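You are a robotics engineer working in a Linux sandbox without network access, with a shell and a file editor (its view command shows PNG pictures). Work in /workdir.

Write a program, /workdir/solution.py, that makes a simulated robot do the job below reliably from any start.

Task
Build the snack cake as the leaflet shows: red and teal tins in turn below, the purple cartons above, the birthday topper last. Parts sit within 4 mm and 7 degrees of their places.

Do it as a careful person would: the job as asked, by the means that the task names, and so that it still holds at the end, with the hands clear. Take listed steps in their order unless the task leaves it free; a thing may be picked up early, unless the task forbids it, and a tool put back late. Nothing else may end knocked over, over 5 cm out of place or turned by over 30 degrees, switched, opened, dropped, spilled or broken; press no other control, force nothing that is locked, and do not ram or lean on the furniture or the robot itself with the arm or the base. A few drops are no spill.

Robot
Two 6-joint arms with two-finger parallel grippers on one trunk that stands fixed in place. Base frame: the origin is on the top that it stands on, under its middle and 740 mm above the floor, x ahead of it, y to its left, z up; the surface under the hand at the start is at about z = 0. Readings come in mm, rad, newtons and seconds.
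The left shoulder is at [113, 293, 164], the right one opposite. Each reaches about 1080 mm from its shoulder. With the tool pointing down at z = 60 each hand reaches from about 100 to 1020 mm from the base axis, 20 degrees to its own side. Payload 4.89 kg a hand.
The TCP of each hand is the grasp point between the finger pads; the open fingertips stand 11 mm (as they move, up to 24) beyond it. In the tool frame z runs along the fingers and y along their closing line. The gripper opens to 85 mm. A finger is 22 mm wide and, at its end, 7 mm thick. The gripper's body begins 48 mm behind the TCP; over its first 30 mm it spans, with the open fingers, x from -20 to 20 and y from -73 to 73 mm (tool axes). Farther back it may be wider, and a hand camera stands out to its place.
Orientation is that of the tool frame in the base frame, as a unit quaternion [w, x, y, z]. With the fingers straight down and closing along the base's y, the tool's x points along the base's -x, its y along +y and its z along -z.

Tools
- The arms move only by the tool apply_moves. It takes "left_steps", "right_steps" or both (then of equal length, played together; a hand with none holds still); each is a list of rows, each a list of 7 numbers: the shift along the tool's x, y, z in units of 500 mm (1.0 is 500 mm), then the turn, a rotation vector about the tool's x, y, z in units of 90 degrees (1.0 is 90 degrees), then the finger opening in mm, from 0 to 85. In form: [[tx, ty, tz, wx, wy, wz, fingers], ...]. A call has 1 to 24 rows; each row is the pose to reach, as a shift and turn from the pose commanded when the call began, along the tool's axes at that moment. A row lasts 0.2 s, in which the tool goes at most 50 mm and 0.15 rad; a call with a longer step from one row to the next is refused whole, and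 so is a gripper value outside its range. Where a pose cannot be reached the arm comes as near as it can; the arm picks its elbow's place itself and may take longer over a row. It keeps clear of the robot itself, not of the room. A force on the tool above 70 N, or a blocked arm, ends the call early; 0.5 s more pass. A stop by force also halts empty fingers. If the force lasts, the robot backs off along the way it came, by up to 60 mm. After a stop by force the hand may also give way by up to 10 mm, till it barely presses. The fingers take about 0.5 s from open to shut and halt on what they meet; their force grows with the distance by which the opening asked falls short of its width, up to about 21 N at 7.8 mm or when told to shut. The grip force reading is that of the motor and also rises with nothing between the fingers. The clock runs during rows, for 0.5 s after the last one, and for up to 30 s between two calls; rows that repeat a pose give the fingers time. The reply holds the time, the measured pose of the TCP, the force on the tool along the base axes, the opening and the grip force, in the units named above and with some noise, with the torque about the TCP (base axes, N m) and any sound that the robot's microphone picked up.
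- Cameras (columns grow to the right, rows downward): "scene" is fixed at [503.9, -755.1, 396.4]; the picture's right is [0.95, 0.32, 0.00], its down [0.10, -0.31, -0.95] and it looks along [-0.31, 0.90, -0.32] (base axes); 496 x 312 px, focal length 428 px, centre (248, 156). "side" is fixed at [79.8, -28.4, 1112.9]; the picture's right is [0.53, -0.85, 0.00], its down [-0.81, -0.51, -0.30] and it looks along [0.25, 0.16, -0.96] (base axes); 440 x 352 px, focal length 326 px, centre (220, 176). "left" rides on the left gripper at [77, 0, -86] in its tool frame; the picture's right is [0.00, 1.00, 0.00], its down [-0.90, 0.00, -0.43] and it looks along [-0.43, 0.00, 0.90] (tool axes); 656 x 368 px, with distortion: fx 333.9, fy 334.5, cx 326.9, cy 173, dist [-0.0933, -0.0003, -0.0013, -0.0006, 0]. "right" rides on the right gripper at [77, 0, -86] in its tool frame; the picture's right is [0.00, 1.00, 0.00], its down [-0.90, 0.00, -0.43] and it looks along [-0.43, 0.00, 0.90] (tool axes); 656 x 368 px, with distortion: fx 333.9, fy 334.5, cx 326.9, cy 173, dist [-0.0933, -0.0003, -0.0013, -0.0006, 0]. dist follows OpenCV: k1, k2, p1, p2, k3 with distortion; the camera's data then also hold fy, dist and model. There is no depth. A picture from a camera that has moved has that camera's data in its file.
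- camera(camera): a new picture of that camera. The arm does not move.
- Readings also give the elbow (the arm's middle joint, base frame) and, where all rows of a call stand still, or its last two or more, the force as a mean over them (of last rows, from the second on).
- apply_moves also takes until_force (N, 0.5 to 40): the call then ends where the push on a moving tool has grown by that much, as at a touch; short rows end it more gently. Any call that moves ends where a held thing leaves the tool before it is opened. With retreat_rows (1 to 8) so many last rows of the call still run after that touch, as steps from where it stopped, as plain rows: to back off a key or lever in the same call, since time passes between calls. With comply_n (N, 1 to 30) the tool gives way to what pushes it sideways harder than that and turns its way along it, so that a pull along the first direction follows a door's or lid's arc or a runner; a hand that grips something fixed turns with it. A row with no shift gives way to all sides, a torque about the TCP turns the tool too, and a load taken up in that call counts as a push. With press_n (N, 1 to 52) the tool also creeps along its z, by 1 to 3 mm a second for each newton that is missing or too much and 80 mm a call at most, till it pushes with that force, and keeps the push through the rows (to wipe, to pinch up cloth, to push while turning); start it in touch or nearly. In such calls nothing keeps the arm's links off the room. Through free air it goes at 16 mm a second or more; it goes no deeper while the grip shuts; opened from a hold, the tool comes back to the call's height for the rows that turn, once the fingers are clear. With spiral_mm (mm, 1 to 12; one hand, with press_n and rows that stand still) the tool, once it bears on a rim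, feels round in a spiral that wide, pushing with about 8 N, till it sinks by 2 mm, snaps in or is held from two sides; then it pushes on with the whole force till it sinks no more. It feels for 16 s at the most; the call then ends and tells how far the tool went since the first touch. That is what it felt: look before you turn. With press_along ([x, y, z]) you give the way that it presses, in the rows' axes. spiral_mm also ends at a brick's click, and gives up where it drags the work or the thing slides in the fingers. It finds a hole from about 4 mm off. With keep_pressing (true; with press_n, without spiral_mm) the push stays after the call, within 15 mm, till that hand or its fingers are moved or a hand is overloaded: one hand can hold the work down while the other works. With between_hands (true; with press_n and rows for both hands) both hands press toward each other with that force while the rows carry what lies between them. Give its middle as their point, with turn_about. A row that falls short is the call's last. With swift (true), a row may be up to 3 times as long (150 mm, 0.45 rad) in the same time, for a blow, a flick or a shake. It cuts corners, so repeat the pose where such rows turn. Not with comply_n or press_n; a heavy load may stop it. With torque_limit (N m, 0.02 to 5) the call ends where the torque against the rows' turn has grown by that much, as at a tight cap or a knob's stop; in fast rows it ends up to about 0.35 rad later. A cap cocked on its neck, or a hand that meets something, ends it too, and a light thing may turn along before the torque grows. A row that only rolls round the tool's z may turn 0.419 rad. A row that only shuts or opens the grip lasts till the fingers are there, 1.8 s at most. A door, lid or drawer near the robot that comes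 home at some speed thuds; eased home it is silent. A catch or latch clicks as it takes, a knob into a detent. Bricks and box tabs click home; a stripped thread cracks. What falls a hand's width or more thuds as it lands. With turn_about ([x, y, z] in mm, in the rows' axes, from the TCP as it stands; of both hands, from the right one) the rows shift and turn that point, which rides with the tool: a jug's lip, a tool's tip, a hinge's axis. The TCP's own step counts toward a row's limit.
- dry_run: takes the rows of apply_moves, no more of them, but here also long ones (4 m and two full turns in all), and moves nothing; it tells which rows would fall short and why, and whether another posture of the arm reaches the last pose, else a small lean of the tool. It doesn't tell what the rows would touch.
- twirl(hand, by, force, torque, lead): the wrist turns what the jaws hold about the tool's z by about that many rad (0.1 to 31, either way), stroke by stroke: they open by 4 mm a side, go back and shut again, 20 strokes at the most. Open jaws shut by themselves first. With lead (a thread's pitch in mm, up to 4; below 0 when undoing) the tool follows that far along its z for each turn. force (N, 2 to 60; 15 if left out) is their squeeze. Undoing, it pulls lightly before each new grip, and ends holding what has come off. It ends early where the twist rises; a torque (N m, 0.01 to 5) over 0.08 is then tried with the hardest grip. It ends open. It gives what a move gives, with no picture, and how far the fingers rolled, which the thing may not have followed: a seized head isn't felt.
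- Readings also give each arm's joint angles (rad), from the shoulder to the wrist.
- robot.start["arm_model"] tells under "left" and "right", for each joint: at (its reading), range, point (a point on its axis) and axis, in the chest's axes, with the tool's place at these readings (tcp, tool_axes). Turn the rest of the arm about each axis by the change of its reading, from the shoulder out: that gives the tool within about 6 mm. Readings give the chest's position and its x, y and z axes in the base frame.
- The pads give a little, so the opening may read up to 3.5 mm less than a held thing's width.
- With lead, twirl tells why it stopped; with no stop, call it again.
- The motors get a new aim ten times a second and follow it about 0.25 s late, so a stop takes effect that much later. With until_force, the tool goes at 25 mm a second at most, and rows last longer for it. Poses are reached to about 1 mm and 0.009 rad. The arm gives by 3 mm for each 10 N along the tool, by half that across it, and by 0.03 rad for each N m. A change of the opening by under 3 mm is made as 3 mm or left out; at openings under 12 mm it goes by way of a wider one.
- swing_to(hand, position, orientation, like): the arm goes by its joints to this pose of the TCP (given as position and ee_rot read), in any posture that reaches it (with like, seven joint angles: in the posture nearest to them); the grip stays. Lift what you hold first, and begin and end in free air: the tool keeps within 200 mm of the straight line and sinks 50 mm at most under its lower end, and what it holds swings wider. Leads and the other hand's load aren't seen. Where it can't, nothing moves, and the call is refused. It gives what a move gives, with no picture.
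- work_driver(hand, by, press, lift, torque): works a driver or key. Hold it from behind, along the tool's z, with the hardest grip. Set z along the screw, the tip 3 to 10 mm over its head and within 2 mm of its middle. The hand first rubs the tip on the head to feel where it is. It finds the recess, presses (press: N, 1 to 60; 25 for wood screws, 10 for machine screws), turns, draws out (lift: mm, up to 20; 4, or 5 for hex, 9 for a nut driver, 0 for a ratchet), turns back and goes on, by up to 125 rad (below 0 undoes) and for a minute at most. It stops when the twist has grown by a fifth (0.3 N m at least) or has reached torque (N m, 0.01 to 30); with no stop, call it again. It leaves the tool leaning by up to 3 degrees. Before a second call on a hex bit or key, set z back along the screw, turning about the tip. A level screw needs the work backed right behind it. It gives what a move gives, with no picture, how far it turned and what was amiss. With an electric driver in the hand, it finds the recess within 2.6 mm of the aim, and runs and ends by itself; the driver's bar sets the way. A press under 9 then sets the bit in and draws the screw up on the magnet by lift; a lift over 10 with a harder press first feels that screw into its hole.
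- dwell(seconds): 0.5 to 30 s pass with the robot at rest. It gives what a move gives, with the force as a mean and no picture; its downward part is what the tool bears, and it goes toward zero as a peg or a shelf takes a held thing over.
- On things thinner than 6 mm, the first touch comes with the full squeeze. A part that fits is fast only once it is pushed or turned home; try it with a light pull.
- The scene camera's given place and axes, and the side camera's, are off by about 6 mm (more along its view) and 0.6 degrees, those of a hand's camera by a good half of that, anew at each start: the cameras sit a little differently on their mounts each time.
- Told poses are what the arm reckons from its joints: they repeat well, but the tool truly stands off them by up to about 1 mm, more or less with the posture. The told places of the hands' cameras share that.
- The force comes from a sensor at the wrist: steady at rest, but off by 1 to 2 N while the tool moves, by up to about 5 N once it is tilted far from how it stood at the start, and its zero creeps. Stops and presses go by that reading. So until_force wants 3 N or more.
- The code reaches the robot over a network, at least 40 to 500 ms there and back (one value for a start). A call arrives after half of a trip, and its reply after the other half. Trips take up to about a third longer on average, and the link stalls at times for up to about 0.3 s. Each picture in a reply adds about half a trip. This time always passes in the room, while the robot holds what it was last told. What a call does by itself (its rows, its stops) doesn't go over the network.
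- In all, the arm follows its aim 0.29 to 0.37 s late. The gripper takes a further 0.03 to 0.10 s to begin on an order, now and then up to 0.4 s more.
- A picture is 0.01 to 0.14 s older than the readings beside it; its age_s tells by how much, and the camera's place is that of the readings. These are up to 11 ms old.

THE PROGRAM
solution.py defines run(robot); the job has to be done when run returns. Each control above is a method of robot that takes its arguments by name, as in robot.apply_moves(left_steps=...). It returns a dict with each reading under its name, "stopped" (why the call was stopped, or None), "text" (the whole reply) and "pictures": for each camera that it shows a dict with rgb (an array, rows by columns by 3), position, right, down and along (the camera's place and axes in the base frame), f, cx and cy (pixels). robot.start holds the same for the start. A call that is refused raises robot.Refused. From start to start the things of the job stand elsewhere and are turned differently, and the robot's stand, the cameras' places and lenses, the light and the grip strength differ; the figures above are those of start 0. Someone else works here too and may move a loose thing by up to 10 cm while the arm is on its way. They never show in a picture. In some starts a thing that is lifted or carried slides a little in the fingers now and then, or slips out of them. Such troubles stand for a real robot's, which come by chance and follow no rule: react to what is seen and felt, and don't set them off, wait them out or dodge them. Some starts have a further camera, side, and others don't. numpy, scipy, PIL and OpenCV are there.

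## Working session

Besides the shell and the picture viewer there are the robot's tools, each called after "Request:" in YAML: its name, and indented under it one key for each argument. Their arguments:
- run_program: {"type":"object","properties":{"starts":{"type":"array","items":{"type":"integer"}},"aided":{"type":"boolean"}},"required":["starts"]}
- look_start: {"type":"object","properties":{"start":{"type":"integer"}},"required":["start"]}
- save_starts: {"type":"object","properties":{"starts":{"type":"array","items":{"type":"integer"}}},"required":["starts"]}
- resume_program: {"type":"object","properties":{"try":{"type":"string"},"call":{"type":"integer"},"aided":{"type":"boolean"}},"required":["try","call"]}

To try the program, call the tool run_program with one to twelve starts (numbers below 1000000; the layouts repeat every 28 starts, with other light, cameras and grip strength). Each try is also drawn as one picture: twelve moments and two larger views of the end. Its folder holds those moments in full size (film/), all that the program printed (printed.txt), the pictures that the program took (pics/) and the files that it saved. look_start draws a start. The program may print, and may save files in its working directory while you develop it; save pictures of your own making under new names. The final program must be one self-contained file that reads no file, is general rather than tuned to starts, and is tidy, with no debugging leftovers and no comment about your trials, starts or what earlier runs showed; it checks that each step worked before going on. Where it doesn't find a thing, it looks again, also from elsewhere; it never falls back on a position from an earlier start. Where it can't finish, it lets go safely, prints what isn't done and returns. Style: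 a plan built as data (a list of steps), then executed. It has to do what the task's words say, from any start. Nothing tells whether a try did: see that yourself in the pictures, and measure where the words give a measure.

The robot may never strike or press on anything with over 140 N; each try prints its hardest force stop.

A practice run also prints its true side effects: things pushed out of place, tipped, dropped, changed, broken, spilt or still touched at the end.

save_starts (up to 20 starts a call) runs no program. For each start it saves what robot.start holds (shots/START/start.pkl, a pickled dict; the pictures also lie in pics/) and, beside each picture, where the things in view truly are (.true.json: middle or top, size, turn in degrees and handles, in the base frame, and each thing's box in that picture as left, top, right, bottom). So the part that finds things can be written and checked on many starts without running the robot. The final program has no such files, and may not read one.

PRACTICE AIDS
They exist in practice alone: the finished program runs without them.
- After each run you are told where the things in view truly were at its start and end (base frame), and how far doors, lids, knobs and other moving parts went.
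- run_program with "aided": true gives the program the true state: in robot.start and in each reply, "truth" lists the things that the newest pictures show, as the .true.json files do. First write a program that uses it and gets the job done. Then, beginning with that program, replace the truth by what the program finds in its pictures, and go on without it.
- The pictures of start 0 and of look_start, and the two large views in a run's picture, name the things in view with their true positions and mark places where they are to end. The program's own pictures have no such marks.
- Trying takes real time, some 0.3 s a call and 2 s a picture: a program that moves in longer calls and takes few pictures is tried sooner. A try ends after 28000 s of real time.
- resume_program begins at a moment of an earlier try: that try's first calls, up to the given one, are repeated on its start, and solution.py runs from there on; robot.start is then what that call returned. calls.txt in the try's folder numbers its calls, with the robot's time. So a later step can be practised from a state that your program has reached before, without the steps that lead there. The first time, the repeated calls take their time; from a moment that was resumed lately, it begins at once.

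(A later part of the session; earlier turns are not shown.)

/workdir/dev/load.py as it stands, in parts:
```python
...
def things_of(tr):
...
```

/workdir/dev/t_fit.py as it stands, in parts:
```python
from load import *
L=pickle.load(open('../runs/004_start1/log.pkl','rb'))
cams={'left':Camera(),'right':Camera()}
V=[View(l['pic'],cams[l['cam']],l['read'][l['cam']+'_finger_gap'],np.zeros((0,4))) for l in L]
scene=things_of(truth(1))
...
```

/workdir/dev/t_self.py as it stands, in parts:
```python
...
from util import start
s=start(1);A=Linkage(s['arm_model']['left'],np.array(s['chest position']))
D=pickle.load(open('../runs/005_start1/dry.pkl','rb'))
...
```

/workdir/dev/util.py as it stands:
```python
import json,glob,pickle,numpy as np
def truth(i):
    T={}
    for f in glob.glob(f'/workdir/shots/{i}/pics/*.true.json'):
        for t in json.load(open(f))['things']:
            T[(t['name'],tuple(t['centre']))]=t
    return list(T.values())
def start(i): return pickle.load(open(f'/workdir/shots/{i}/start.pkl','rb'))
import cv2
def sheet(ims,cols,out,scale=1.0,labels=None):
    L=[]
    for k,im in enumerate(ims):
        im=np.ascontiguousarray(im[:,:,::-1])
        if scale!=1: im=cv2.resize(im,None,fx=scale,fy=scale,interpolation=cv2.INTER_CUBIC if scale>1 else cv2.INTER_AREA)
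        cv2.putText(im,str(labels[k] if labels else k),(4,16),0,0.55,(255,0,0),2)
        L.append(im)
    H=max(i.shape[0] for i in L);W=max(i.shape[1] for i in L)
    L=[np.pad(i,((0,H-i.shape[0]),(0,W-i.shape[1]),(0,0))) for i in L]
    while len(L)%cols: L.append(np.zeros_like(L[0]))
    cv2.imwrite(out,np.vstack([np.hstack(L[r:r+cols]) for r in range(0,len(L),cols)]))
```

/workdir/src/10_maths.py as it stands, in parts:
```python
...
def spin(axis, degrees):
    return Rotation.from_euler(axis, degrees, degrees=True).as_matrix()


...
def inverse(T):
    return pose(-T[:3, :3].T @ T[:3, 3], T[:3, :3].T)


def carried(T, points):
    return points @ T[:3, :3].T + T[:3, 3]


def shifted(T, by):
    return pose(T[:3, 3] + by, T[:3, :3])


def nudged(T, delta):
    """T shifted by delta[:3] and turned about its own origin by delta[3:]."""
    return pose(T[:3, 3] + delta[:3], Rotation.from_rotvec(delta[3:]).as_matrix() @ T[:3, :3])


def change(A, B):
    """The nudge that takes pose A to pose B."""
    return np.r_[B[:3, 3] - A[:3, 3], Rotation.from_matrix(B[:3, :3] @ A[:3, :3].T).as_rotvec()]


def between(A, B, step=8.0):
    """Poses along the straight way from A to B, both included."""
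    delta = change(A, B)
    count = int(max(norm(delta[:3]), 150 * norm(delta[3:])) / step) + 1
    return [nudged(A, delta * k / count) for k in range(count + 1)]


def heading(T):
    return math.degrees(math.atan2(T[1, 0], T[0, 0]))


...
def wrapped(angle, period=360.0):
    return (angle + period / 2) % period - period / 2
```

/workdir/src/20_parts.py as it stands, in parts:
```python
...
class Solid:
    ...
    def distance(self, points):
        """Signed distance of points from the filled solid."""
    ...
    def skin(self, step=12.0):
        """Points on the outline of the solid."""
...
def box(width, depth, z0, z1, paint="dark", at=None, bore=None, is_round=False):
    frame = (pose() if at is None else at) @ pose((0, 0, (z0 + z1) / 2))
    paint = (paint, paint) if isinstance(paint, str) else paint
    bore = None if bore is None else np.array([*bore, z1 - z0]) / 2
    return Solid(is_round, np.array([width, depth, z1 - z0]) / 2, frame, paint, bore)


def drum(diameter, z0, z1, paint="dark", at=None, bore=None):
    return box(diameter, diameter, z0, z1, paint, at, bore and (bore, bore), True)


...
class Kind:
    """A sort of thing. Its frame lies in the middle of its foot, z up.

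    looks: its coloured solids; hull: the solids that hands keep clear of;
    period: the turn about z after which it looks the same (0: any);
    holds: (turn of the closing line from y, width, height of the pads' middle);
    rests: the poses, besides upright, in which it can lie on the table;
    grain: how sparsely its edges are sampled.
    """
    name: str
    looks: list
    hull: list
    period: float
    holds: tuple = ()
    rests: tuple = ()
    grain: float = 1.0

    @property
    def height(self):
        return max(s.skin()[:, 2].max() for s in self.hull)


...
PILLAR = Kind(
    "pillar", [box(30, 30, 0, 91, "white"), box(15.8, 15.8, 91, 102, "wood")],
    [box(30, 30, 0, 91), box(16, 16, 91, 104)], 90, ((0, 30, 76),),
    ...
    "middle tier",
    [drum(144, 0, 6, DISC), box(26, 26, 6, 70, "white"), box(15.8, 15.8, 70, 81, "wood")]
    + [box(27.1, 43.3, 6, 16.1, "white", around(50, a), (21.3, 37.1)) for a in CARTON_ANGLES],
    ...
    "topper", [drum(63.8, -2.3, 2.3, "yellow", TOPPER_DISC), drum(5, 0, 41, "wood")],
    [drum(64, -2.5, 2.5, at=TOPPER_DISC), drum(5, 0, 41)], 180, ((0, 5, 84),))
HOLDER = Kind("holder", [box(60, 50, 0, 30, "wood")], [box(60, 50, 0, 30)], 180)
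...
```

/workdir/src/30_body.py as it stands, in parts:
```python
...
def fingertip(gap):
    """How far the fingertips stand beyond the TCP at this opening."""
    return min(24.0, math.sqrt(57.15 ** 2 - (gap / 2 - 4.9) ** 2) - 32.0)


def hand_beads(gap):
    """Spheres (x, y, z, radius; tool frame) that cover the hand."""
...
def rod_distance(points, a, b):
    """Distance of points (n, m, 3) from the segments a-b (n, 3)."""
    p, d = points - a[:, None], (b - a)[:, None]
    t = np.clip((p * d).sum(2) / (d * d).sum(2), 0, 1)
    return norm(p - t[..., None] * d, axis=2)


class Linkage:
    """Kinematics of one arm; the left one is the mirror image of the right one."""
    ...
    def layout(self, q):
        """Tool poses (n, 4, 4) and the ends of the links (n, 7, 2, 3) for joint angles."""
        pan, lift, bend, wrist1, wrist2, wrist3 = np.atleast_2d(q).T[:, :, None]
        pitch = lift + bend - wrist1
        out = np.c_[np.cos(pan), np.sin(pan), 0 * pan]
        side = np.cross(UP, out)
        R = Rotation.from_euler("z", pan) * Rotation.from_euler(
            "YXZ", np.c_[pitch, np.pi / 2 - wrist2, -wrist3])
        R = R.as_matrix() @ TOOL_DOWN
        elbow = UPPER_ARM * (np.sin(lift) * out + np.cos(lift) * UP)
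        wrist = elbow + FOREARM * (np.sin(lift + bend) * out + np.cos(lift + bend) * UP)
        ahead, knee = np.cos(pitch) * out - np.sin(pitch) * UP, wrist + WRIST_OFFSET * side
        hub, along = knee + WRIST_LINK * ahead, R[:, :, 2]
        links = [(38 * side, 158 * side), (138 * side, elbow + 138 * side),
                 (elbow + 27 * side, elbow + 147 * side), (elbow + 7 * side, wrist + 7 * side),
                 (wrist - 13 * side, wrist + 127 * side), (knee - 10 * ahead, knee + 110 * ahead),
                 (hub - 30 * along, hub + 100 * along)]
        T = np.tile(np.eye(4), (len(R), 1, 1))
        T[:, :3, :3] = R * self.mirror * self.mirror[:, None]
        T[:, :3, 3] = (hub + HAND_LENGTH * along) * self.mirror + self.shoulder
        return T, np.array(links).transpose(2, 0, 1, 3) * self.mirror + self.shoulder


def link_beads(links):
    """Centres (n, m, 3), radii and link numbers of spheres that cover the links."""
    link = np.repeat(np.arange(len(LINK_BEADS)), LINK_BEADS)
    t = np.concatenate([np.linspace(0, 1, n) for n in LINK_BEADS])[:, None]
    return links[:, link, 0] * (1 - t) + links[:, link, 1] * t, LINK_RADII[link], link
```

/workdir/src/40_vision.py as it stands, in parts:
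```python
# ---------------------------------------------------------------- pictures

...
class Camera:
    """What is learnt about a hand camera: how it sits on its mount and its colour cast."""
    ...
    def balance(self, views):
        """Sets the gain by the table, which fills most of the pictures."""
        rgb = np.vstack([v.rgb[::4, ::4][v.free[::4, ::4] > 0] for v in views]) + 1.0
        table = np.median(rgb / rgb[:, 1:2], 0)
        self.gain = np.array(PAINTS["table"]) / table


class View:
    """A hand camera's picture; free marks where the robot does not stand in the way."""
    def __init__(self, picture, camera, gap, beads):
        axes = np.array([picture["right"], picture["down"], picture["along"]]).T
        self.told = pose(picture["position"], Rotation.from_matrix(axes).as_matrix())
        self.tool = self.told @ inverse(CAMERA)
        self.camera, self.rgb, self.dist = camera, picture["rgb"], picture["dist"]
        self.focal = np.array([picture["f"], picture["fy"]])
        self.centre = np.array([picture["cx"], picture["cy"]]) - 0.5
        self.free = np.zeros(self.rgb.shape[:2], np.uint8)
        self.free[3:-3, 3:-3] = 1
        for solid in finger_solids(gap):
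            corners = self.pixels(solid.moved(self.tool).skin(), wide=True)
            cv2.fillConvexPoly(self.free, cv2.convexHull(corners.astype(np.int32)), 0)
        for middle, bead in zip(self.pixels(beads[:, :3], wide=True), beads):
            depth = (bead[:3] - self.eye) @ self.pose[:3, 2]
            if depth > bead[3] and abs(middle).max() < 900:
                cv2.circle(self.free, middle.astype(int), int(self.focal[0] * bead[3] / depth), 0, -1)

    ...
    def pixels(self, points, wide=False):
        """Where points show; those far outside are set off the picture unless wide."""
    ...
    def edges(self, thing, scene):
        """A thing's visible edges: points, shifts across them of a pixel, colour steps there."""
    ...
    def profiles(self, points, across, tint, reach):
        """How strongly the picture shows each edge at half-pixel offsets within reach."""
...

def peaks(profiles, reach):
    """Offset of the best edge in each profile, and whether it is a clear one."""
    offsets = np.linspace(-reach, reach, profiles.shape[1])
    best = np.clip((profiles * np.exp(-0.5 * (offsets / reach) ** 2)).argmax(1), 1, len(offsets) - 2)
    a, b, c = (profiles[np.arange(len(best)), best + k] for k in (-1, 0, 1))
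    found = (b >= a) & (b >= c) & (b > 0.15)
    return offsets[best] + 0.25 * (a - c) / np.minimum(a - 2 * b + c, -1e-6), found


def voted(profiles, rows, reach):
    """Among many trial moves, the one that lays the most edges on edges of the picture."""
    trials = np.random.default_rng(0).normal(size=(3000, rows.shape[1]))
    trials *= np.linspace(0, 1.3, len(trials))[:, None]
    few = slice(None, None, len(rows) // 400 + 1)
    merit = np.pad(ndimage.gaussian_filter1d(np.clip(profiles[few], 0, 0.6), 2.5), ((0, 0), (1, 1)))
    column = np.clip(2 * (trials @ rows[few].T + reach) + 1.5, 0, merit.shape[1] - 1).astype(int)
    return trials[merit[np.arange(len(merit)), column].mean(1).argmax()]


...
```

View /workdir/dev/a.png

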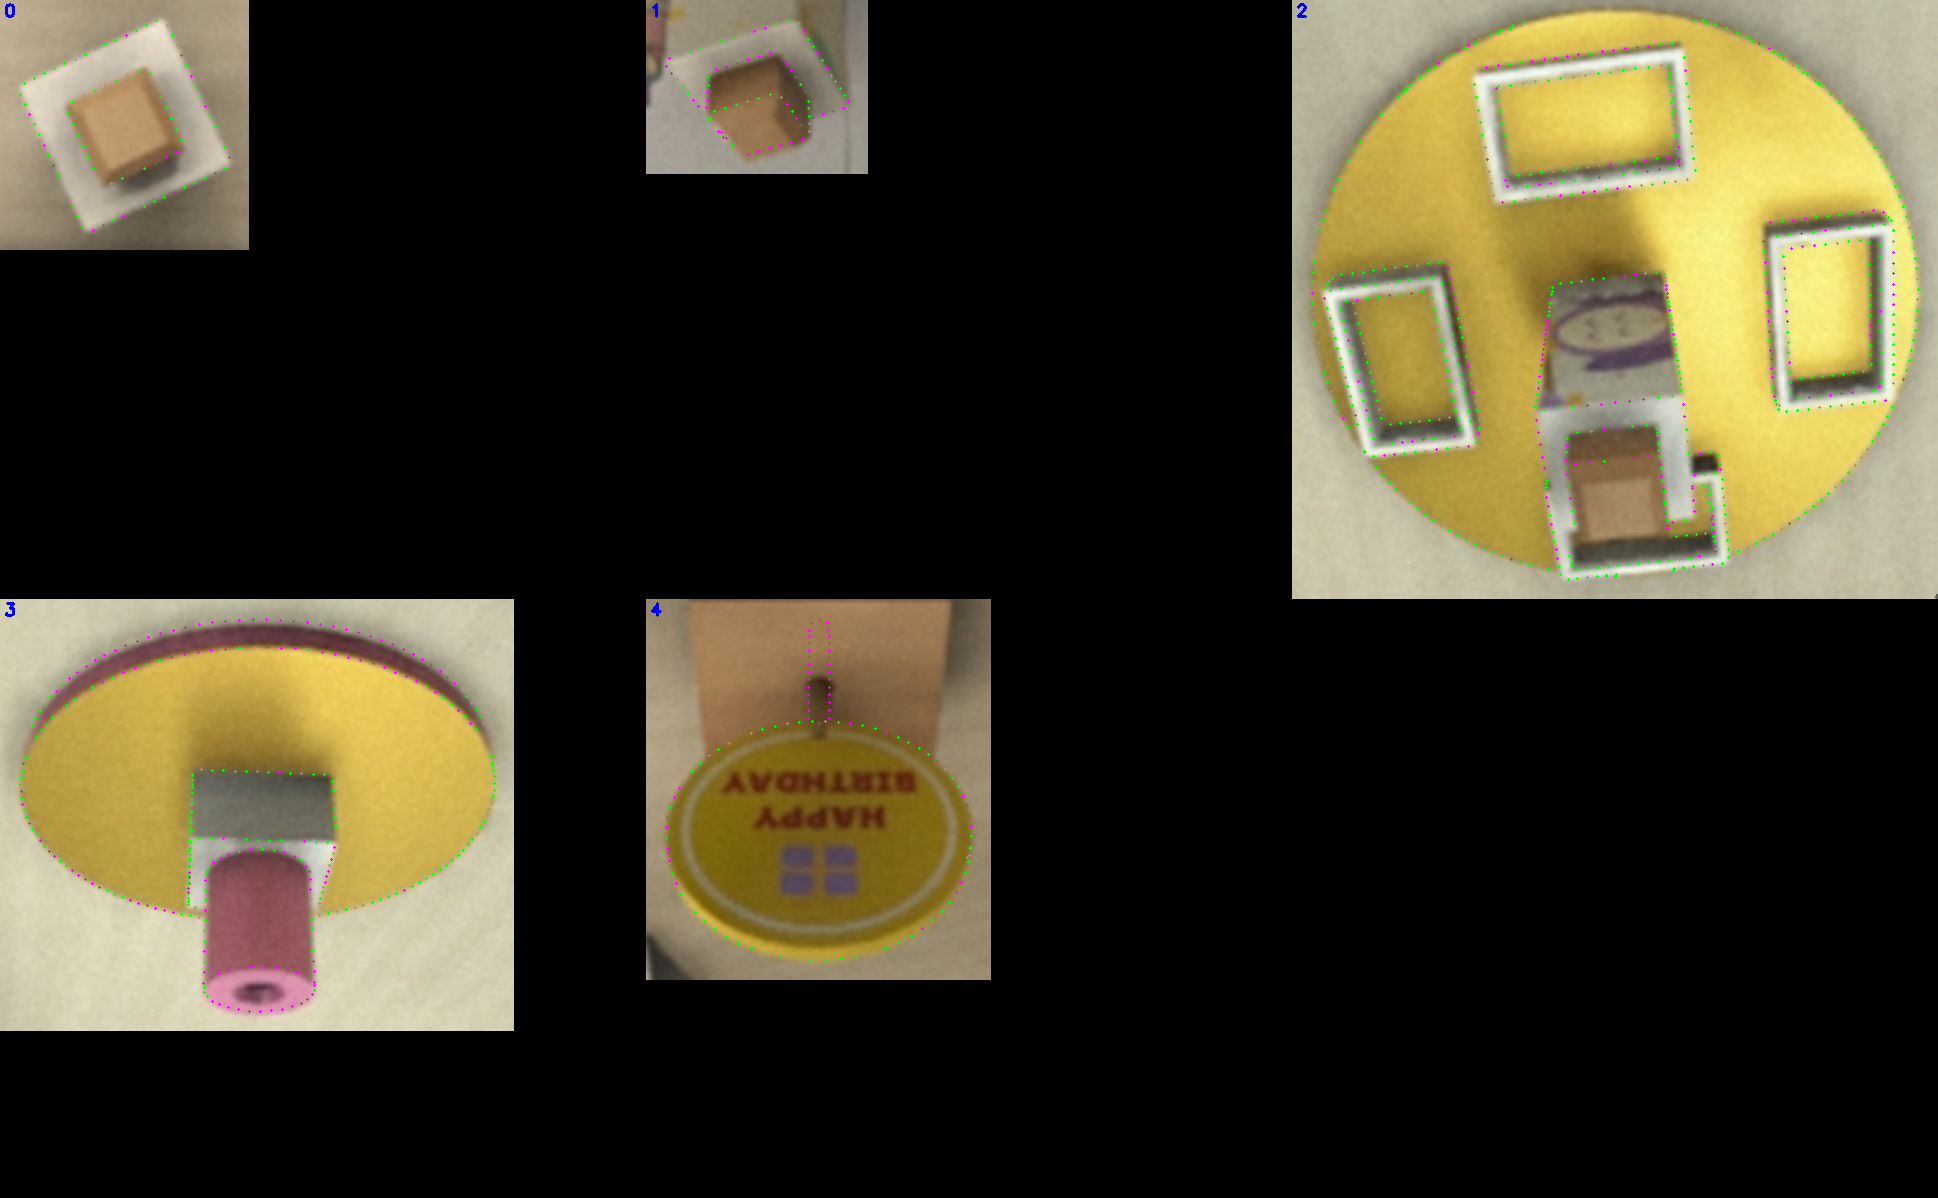

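```bash
cd /workdir/dev; cat > t2.py <<'E'
from load import *
L=pickle.load(open('../runs/004_start1/log.pkl','rb'))
cams={'left':Camera(),'right':Camera()}
V=[View(l['pic'],cams[l['cam']],l['read'][l['cam']+'_finger_gap'],np.zeros((0,4))) for l in L]
scene=things_of(truth(1))
c=cams['right'];vs=[v for v in V if v.camera is c];c.balance(vs)
ts=[t for t in scene if t.kind in (BOARD,MIDDLE_TIER)]
for _ in range(2): fit(ts,vs[:14],scene,np.array([2,2,.4,0,0,.03]),reach=5,mount_slack=MOUNT_SLACK)
t=ts[1];v=V[8];fit([t],[v],scene)
p,a,ti=v.edges(t,scene);pr=v.profiles(p,a,ti,3);o,f=peaks(pr,3)
z=7;im=cv2.resize(v.rgb,None,fx=z,fy=z,interpolation=cv2.INTER_CUBIC)
q=((v.pixels(p)+.5)*z);q2=((v.pixels(p+a*o[:,None])+.5)*z)
for x,y,g,b in zip(q.astype(int),q2.astype(int),f,pr.max(1)):
    cv2.circle(im,x,2,(0,0,255),-1);cv2.circle(im,y,2,(0,255,0) if g else (255,0,0),-1)
a=np.maximum(q.min(0)-20,0).astype(int);b=(q.max(0)+20).astype(int);sheet([im[a[1]:b[1],a[0]:b[0]]],1,'a.png')
print(np.percentile(pr.max(1),[5,25,50,75,95]),np.percentile(abs(o),[25,50,75,90]))
print(v.rgb[56:72,330].T)
E
python t2.py
```

```text
[0.66 0.83 0.9  1.14 2.24] [0.08 0.19 0.38 0.56]
[[232 229 224 223 221 216 191 148 150 207 238 236 210 202 211 226]
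 [205 203 196 195 195 191 169 134 144 208 242 239 210 192 193 203]
 [ 89  89  85  85  86  91  90  85 117 192 230 226 184 143 114 102]]
```

View /workdir/dev/a.png

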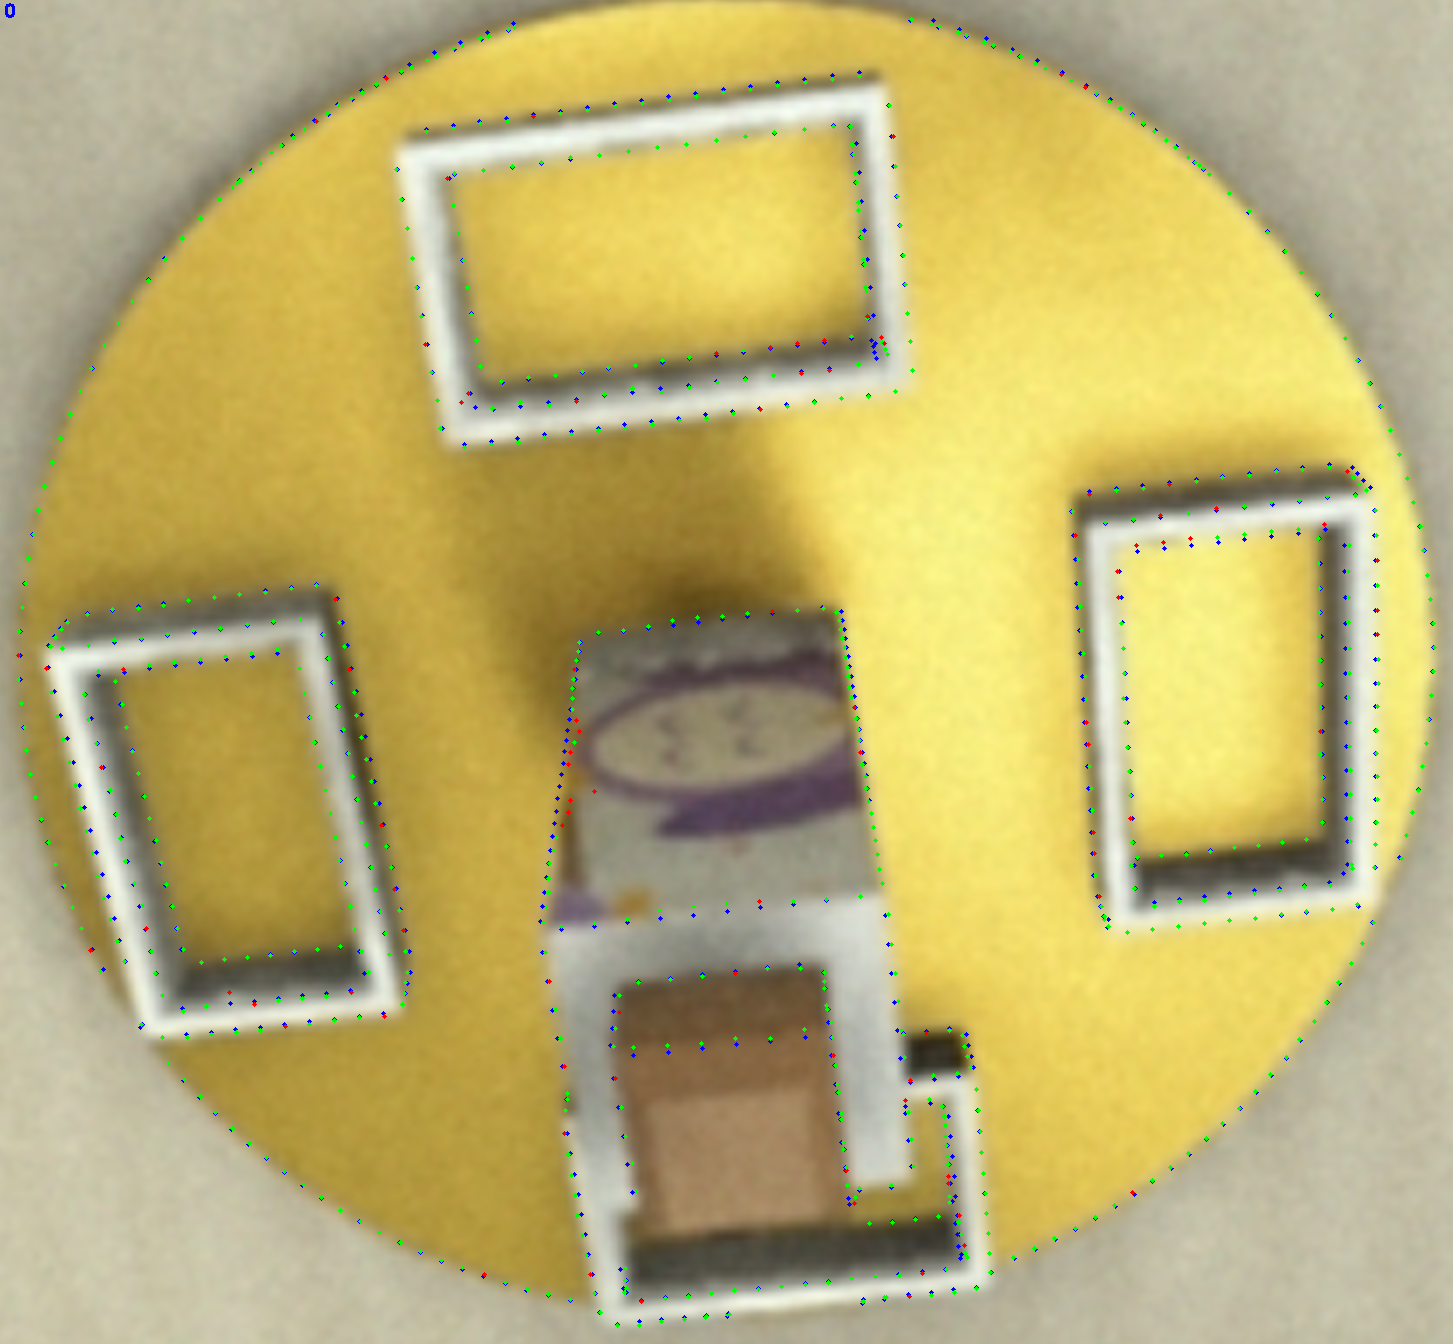

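```bash
cd /workdir; python - <<'E'
s=open('src/40_vision.py').read()
a=s.index('def peaks');b=s.index('def voted')
s=s[:a]+'''def peaks(profiles, reach):
    """Offset of the best edge in each profile, and whether there is a clear one."""
    offsets = np.linspace(-reach, reach, profiles.shape[1])[1:-1]
    a, b, c = profiles[:, :-2], profiles[:, 1:-1], profiles[:, 2:]
    merit = ((b >= a) & (b >= c) & (b > 0.2)) * b * np.exp(-0.5 * (offsets / reach) ** 2)
    best = np.arange(len(merit)), merit.argmax(1)
    fine = 0.25 * (a - c)[best] / np.minimum((a - 2 * b + c)[best], -1e-6)
    return offsets[best[1]] + np.clip(fine, -0.5, 0.5), merit[best] > 0


'''+s[b:]
open('src/40_vision.py','w').write(s)
s=open('src/20_parts.py').read()
s=s.replace('91, 102, "wood"','91, 101, "wood"').replace('70, 81, "wood"','70, 80, "wood"')
open('src/20_parts.py','w').write(s)
E
cd dev; python t_fit.py | cut -c1-330
```

```text
left (0.8435500756077702, 8597) (0.8435864635422724, 8599) [ 0.73 -2.21 -5.52  1.24 -2.16 -1.61] 2.077484130859375
right (0.9589308088542392, 14366) (0.9590643274853801, 14364) [-1.99  1.66 -0.03 -3.14 -4.5  -0.14] 2.408324718475342
board 0.00 0:1.00/522 -0.2,-0.3,0 | 1:1.00/1030 -0.0,-0.1,0 | 2:0.98/1284 0.1,0.1,-0 | 3:0.97/1219 -0.0,-0.0,0 | 4:0.97/1374 -0.1,0.1,-0 | 5:0.94/1028 -0.1,-0.3,0 | 6:0.99/329 -0.1,-0.0,0 | 7:0.87/208 0.3,0.3,0 | 8:0.75/106 -0.2,0.6,-0 | 10:0.84/214 1.1,1.0,0 | 15:0.82/163 0.2,0.8,0
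pillar 0.02 17:0.94/51 1.0,1.0,1 | 22:0.67/55 -1.4,1.4,-0 | 23:1.00/84 -0.9,0.6,0 | 24:0.67/78 -1.2,0.5,-1 | 25:0.87/105 -1.0,0.7,-0 | 27:0.71/51 -1.7,0.6,1 | 31:0.96/75 -1.0,0.1,0 | 33:0.96/75 -1.1,0.1,0
red tin 0.01 1:0.96/129 -0.0,-0.1,6 | 2:0.96/55 0.1,0.4,6 | 5:0.97/115 -0.2,0.6,6 | 20:0.91/58 -1.7,-0.1,6 | 21:0.93/167 -2.2,-0.3,6 | 26:0.81/266 -1.9,-0.5,6 | 27:0.81/308 -1.9,-0.5,6 | 28:0.97/86 0.4,0.5,6 | 29:0.94/86 0.4,0.6,6 | 30:0.94/86 0.3,0.4,6 | 31:0.89/118 -1.4,-0.9,6
teal tin 0.02 5:0.86/88 -0.2,0.1,6 | 20:0.42/166 -3.2,-2.5,6 | 21:0.69/177 -3.1,-2.7,6 | 22:0.77/217 -2.7,-2.8,6 | 26:0.87/144 -2.6,-2.3,6 | 27:0.58/286 -2.7,-2.6,5 | 28:0.85/67 1.3,-0.1,6 | 29:0.84/67 1.3,-0.5,6 | 30:0.84/67 1.3,-0.6,6 | 31:0.72/113 -1.9,-2.7,6 | 32:0.84/67 1.6,-0.2,6
red tin 0.02 5:0.92/79 0.2,-0.4,6 | 22:0.92/78 -1.5,-2.1,6 | 26:0.94/154 -1.7,-1.9,6 | 28:0.95/62 1.2,1.0,6 | 29:0.95/62 1.2,0.4,6 | 30:0.94/62 1.3,0.7,6 | 31:0.98/88 -0.9,-2.3,6 | 32:0.97/62 1.4,0.2,6 | 33:0.96/130 -1.1,-2.4,6
teal tin 0.00 5:0.84/49 2.1,0.1,6 | 20:0.80/194 -0.6,-1.8,6 | 21:0.88/116 -1.1,-2.2,6 | 22:0.53/89 -0.6,-1.9,6 | 23:0.83/47 -0.2,-1.9,6 | 26:0.86/96 -0.4,-2.0,6 | 27:0.93/67 -0.6,-1.7,6 | 28:0.52/44 0.2,-0.7,6 | 29:0.58/43 0.6,-0.9,6 | 30:0.52/44 1.5,-1.8,6 | 31:0.75/111 0.3,-2.5,6
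red tin 0.00 3:0.94/129 -0.1,0.1,6 | 4:0.97/39 0.3,0.1,6 | 5:0.93/106 0.0,0.0,6 | 26:0.91/80 -1.7,0.3,6 | 28:0.99/76 0.8,0.5,6 | 29:0.99/76 0.8,0.4,6 | 30:0.97/76 0.9,0.4,6 | 32:1.00/76 0.9,0.3,6
teal tin 0.02 1:0.95/151 -0.1,-0.2,6 | 2:0.92/143 0.3,0.5,6 | 3:0.98/45 0.2,0.2,6 | 5:0.96/120 -0.1,0.1,6 | 20:0.73/196 -2.1,-0.1,6 | 21:0.89/210 -2.2,-0.5,6 | 22:0.85/170 -2.0,0.2,6 | 23:0.57/169 -1.9,-1.0,6 | 24:0.65/63 -2.4,-0.5,6 | 25:0.68/176 -1.8,-0.5,6 | 26:0.74/196 -2.1,-0.4,6
middle tier 0.00 0:0.98/429 -0.1,-0.4,-0 | 1:1.00/236 0.1,0.4,0 | 2:0.99/236 0.1,0.1,-0 | 4:1.00/93 -0.1,0.4,0 | 6:0.98/610 -0.1,0.1,-0 | 7:0.97/734 -0.0,-0.2,-0 | 8:0.97/798 -0.1,0.0,0 | 9:0.97/687 -0.0,0.3,-0 | 10:0.93/692 0.0,-0.0,-0 | 11:0.99/670 0.2,-0.1,0 | 12:0.97/603 -0.0,0.1,0
carton 0.00 
carton 0.00 
carton 0.00 16:0.94/65 0.2,1.2,-0
carton 0.00 8:0.96/90 0.4,1.6,0 | 9:1.00/105 0.6,0.5,0 | 15:0.98/113 1.7,0.8,-0 | 16:1.00/121 1.8,1.5,-0
top tier 0.00 0:1.00/94 1.2,-0.4,1 | 6:1.00/156 1.1,0.4,1 | 7:1.00/192 1.3,-0.1,1 | 9:1.00/171 1.2,0.2,1 | 10:0.97/199 2.2,-0.4,1 | 11:1.00/229 1.3,0.4,0 | 12:0.97/277 1.1,0.3,0 | 13:0.98/279 1.0,0.4,1 | 14:0.84/311 1.0,0.1,0
topper 0.00 5:0.72/46 0.7,6.3,0 | 20:0.82/89 -2.8,-3.4,0 | 21:0.72/106 -1.0,-0.2,0 | 22:0.73/93 -1.4,-0.4,0 | 23:0.71/87 -1.1,0.8,0 | 24:0.70/80 -0.8,1.2,-0 | 26:0.62/45 1.9,-0.6,-6 | 27:0.77/61 -0.6,0.6,-1 | 31:0.73/51 -0.8,0.1,1
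leaflet 0.00 
```

```bash
cd /workdir; cat > src/50_arm.py <<'E'
# ---------------------------------------------------------------- moving the arms

REACH_AHEAD, HEADROOM = 680.0, 668.0
TRAVEL_ROOM, SNUG_ROOM = 14.0, 2.0
LINK_ROOM = np.array([1.0, 6, 12, 12, 12, 12, 12])
SELF_ROOM = 25.0
AIM_GRAIN = np.array([0.6, 0.6, 0.6, 0.005, 0.005, 0.005])


class Trouble(Exception):
    """Something did not go as it should; the message says what."""


def nearest(solids, centres, radii, cap=40.0):
    """Distance, up to cap, of spheres (n, m, 3) with radii (m) from the nearest solid."""
    points, radii = centres.reshape(-1, 3), np.tile(radii, len(centres))
    gaps = np.full(len(points), cap)
    for solid in solids:
        extent = abs(solid.frame[:3, :3]) @ solid.half + cap
        near = np.flatnonzero(abs(points[:, 2] - solid.frame[2, 3]) < extent[2] + radii)
        near = near[(abs(points[near, :2] - solid.frame[:2, 3]) - extent[:2]).max(1) < radii[near]]
        gaps[near] = np.minimum(gaps[near], solid.distance(points[near]) - radii[near])
    return gaps.reshape(centres.shape[:2])


def rod(a, b, radius):
    turn = Rotation.align_vectors([b - a], [UP])[0].as_matrix()
    return drum(2 * radius, -radius, norm(b - a) + radius, at=pose(a, turn))


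class Arm:
    """One arm with its hand and camera. While it carries load, grip is the load's pose in it."""

    def __init__(self, cell, side):
        self.cell, self.side = cell, side
        self.linkage = Linkage(cell.reading["arm_model"][side], cell.reading["chest position"])
        self.camera, self.views = Camera(), []
        self.aim, self.opening = self.pose, WIDE_OPEN
        self.load = self.grip = None

    def read(self, name):
        return np.array(self.cell.reading[f"{self.side}_{name}"], float)

    @property
    def pose(self):
        turn = Rotation.from_quat(np.roll(self.read("ee_rot"), -1))
        return pose(self.read("position"), turn.as_matrix())

    @property
    def joints(self):
        return np.delete(self.read("joint angles"), 2)

    @property
    def gap(self):
        return float(np.clip(self.read("finger_gap"), 0, WIDE_OPEN))

    @property
    def other(self):
        return next(arm for arm in self.cell.arms if arm is not self)

    def solids(self):
        tools, links = self.linkage.layout(self.joints)
        return ([rod(*ends, radius) for ends, radius in zip(links[0], LINK_RADII)]
                + [box(170, 160, -150, 25, at=tools[0] @ pose((20, 0, 0)))])

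    def room(self, q, gap, cargo=None, ignore=None):
        """For each posture: the room between the hand, with its cargo points, and the things.

        It is negative where the arm would come too near anything else, or can't get there.
        """
        result, real = np.full(len(q), -99.0), ~np.isnan(q).any(1)
        if not real.any():
            return result
        tools, links = self.linkage.layout(q[real])
        centres, radii, link = link_beads(links)
        hand = hand_beads(gap)
        if cargo is not None:
            hand = np.vstack([hand, np.c_[cargo, np.zeros(len(cargo))]])
        placed = hand[:, :3] @ tools[:, :3, :3].transpose(0, 2, 1) + tools[:, None, :3, 3]
        centres, radii = np.hstack([centres, placed]), np.r_[radii, hand[:, 3]]
        link = np.r_[link, np.full(len(hand), 7)]
        things = [s for t in self.cell.things if t is not ignore for s in t.solids("hull")]
        gaps = np.minimum(nearest(things, centres, radii), centres[..., 2] - radii)
        spare = [gaps[:, link < 7] - LINK_ROOM[link[link < 7]],
                 REACH_AHEAD - centres[..., 0] - radii, HEADROOM - centres[..., 2] - radii]
        for body, first in ((MAST + self.other.solids(), 1), (self.linkage.foot, 3)):
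            spare.append(nearest(body, centres[:, link >= first], radii[link >= first]) - SELF_ROOM)
        for near, first in ((0, 4), (1, 4), (3, 7)):
            apart = rod_distance(centres[:, link >= first], links[:, near, 0], links[:, near, 1])
            spare.append(apart - radii[link >= first] - LINK_RADII[near] - SELF_ROOM)
        spare = np.hstack(spare).min(1)
        result[real] = np.where(spare < 0, spare, gaps[:, link == 7].min(1))
        return result

    def room_at(self, poses, gap=None, **options):
        return self.room(self.linkage.joints(poses), self.gap if gap is None else gap, **options)

    def cargo(self):
        if self.load is None:
            return None
        return carried(self.grip, np.vstack([s.skin() for s in self.load.kind.hull]))

    def sweep(self, start, goal):
        """Poses along the way of the joints between two poses, or None if it isn't free."""
        q = self.linkage.joints([start, goal])
        if np.isnan(q).any():
            return None
        count = int(abs(q[1] - q[0]) @ (50, 40, 30, 20, 20, 8)) + 2
        q = np.linspace(q[0], q[1], count)
        for sample in (q[::6], q):
            if self.room(sample, self.gap, self.cargo()).min() < TRAVEL_ROOM:
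                return None
        return list(self.linkage.layout(q)[0])

    def climb(self, start, height):
        """Poses straight up from start to a height, or None if the hand's way isn't free."""
        way = between(start, shifted(start, UP * max(height - start[2, 3], 0)))
        room = self.room_at(way)
        return way if room.min() >= min(SNUG_ROOM, room[0] - 1) and room[0] > -99 else None

    def route(self, goal):
        """Legs from here to goal: up, across (by way of a third place if need be) and down."""
        start, rng = self.aim, np.random.default_rng(0)
        ends = []
        for height in (0, max(start[2, 3], goal[2, 3]), 210, 260, 310, 355):
            up, down = self.climb(start, height), self.climb(goal, height)
            if up and down:
                ends.append((up, down))
                across = self.sweep(up[-1], down[-1])
                if across:
                    return [up, across, down[::-1]]
        for up, down in ends[::-1] * 40:
            q = self.linkage.joints([up[-1], down[-1]])
            via = q[0] + rng.random(6) * (q[1] - q[0]) + rng.normal(0, 0.35, 6)
            via = self.linkage.layout(via)[0][0]
            first = self.sweep(up[-1], via)
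            second = first and self.sweep(via, down[-1])
            if second:
                return [up, first, second, down[::-1]]
        raise Trouble(f"the {self.side} arm has no free way")

    def play(self, poses, **options):
        """Runs one row for each pose; returns why the call was stopped, if it was."""
        steps = [change(pose(), inverse(self.aim) @ T) for T in poses]
        rows = [[*map(float, np.r_[s[:3] / 500, s[3:] / (np.pi / 2)]), float(self.opening)]
                for s in steps]
        self.cell.reading = self.cell.robot.apply_moves(**{self.side + "_steps": rows}, **options)
        stopped = self.cell.reading["stopped"]
        self.aim = self.pose if stopped or "press_n" in options else poses[-1]
        return stopped

    def follow(self, legs, pace=42.0):
        """Goes along legs of close-set poses, coming to rest at the end of each."""
        rows, last = [], self.aim
        for leg in legs:
            if len(leg) < 2 or abs(change(leg[0], leg[-1]) * (1, 1, 1, 99, 99, 99)).max() < 0.01:
                continue
            for here, ahead in zip(leg, leg[1:]):
                step = change(last, ahead)
                if norm(step[:3]) > pace or norm(step[3:]) > 0.14:
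                    rows, last = rows + [here], here
            rows, last = rows + [leg[-1]] * 3, leg[-1]
        for k in range(0, len(rows), 21):
            stopped = self.play(rows[k:k + 21])
            if stopped:
                raise Trouble(f"the {self.side} arm was stopped: {stopped}")
        off = change(self.pose, self.aim)
        self.aim = nudged(self.pose, np.clip(off, -AIM_GRAIN, AIM_GRAIN))
        if norm(off[:3]) > 8:
            raise Trouble(f"the {self.side} arm fell short")

    def go(self, goal):
        self.follow(self.route(goal))

    def glide(self, goal, pace=25.0):
        self.follow([between(self.aim, goal, min(8.0, pace / 2))], pace)

    def fingers(self, opening):
        self.opening = float(np.clip(opening, 0, WIDE_OPEN))
        self.play([self.aim] * 2)

    def look(self):
        """Takes a picture with this hand's camera."""
        beads = []
        for arm in self.cell.arms:
            centres, radii, _ = link_beads(arm.linkage.layout(arm.joints)[1])
            beads.append(np.c_[centres[0], radii + 8])
        hand = hand_beads(self.other.gap)
        beads.append(np.c_[carried(self.other.pose, hand[:, :3]), hand[:, 3] + 8])
        picture = self.cell.robot.camera(camera=self.side)["pictures"][self.side]
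        self.views.append(View(picture, self.camera, self.gap, np.vstack(beads)))
        if self.load:
            self.load.pose = self.views[-1].tool @ self.grip
        return self.views[-1]
E
cat > src/60_grips.py <<'E'
# ---------------------------------------------------------------- choosing grips

SPARE_OPENING = 14.0


@dataclass
class Grasp:
    """A way to take a thing: tool is the tool's pose in the thing's frame."""
    cost: float
    arm: Arm
    thing: Thing
    tool: np.ndarray
    width: float
    seat: np.ndarray = None


def alike(kind):
    """The turns about its z that leave a kind looking the same."""
    return [pose(turn=spin("z", a)) for a in range(0, 360, int(kind.period) or 15)]


def holds(kind):
    """Groups of (cost, tool pose in the thing's frame, width), the plainest group first."""
    for tilts in ((0, 15, -15), (30, -30), (45, -45), (60, -60), (75, -75)):
        group = []
        for (turn, width, height), tilt, back in itertools.product(kind.holds, tilts, (0, 5, 10)):
            tool = pose((0, 0, height), spin("z", turn) @ TOOL_DOWN @ spin("y", tilt))
            tool = tool @ pose((0, 0, PAD_LENGTH / 2 - fingertip(width) - back))
            group.append((abs(tilt) / 15 + back / 5 + 3 * abs(tilt - kind.tilt) / 15, tool, width))
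        yield group


def strain(arm, tools, width, thing):
    """How awkward it is to come down to each tool pose and to work the fingers there."""
    q = arm.linkage.joints(tools)
    room = arm.room(q, width + SPARE_OPENING)
    for rise in (0, 25, 60, 100):
        left = np.flatnonzero(room >= SNUG_ROOM)
        above = [shifted(tools[k], rise * UP) for k in left]
        if above and rise:
            room[left] = np.minimum(room[left], arm.room_at(above, width + SPARE_OPENING))
        elif above:
            shut = arm.room_at(above, width, ignore=thing)
            room[left] = np.minimum(room[left], shut)
    cost = 12 / np.maximum(room, 1) + (q[:, 5] / 2.2) ** 4 + (q[:, 2] - 1.8) ** 2
    return np.where(room >= SNUG_ROOM, cost, np.inf)


def best_grasp(arms, things, seat):
    """The best way for one of the arms to take one of the things and to set it on seat."""
    kind, found = things[0].kind, []
    turns = alike(kind)
    for group in holds(kind):
        for (cost, tool, width), arm in itertools.product(group, arms):
            setting = strain(arm, [seat @ turn @ tool for turn in turns], width, None)
            for thing in things if setting.min() < np.inf else ():
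                taking = strain(arm, [thing.pose @ turn @ tool for turn in turns], width, thing)
                swing = np.array([[abs(wrapped(heading(seat @ b) - heading(thing.pose @ a)))
                                   for b in turns] for a in turns])
                total = cost + taking[:, None] + setting + swing / 180 + 20 * kind.faced * (swing > 90)
                a, b = np.unravel_index(total.argmin(), total.shape)
                if total[a, b] < np.inf:
                    found.append(Grasp(total[a, b], arm, thing, turns[a] @ tool, width,
                                       seat @ turns[b] @ inverse(turns[a])))
        if found and min(g.cost for g in found) < min(cost for cost, _, _ in group) + 12:
            break
    return min(found, key=lambda g: g.cost, default=None)
E
python - <<'E'
s=open('/workdir/src/20_parts.py').read()
s=s.replace('''    grain: float = 1.0
''','''    grain: float = 1.0
    tilt: float = 0.0
    faced: bool = False
''')
s=s.replace('''drum(5, 0, 41)], 180, ((0, 5, 84),))''','''drum(5, 0, 41)], 180, ((0, 5, 84),),
    tilt=15, faced=True)''')
open('/workdir/src/20_parts.py','w').write(s)
E
cd dev; python - <<'E'
from load import *
print(start(1)['arm_model']['left']['range'])
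for i in range(28):
    ts=things_of(truth(i)); from collections import Counter
    c=Counter(t.kind.name for t in ts)
    miss=[f'{k}:{c[k]}' for k,n in (('board',1),('pillar',1),('red tin',3),('teal tin',3),('middle tier',1),('carton',4),('top tier',1),('topper',1),('leaflet',1)) if c[k]!=n]
    print(i,miss,end='; ')
g=pose(turn=TOOL_DOWN@spin('y',15))@CAMERA;print(g[:3,3])
E
```

```text
[[-2.96706, 2.96706], [-1.65806, 1.95477], [0.0, 0.0], [0.03491, 2.86234], [-1.15192, 4.76475], [-2.96706, 2.96706], [-3.05433, 3.05433]]
0 []; 1 []; 2 []; 3 []; 4 ['leaflet:0']; 5 []; 6 ['leaflet:0']; 7 ['leaflet:0']; 8 []; 9 ['carton:3', 'leaflet:0']; 10 ['leaflet:0']; 11 ['leaflet:0']; 12 ['leaflet:0']; 13 ['leaflet:0']; 14 []; 15 ['leaflet:0']; 16 []; 17 ['leaflet:0']; 18 ['leaflet:0']; 19 []; 20 ['leaflet:0']; 21 []; 22 []; 23 []; 24 ['leaflet:0']; 25 ['leaflet:0']; 26 ['leaflet:0']; 27 ['leaflet:0']; [-51.64   0.   104.01]
```

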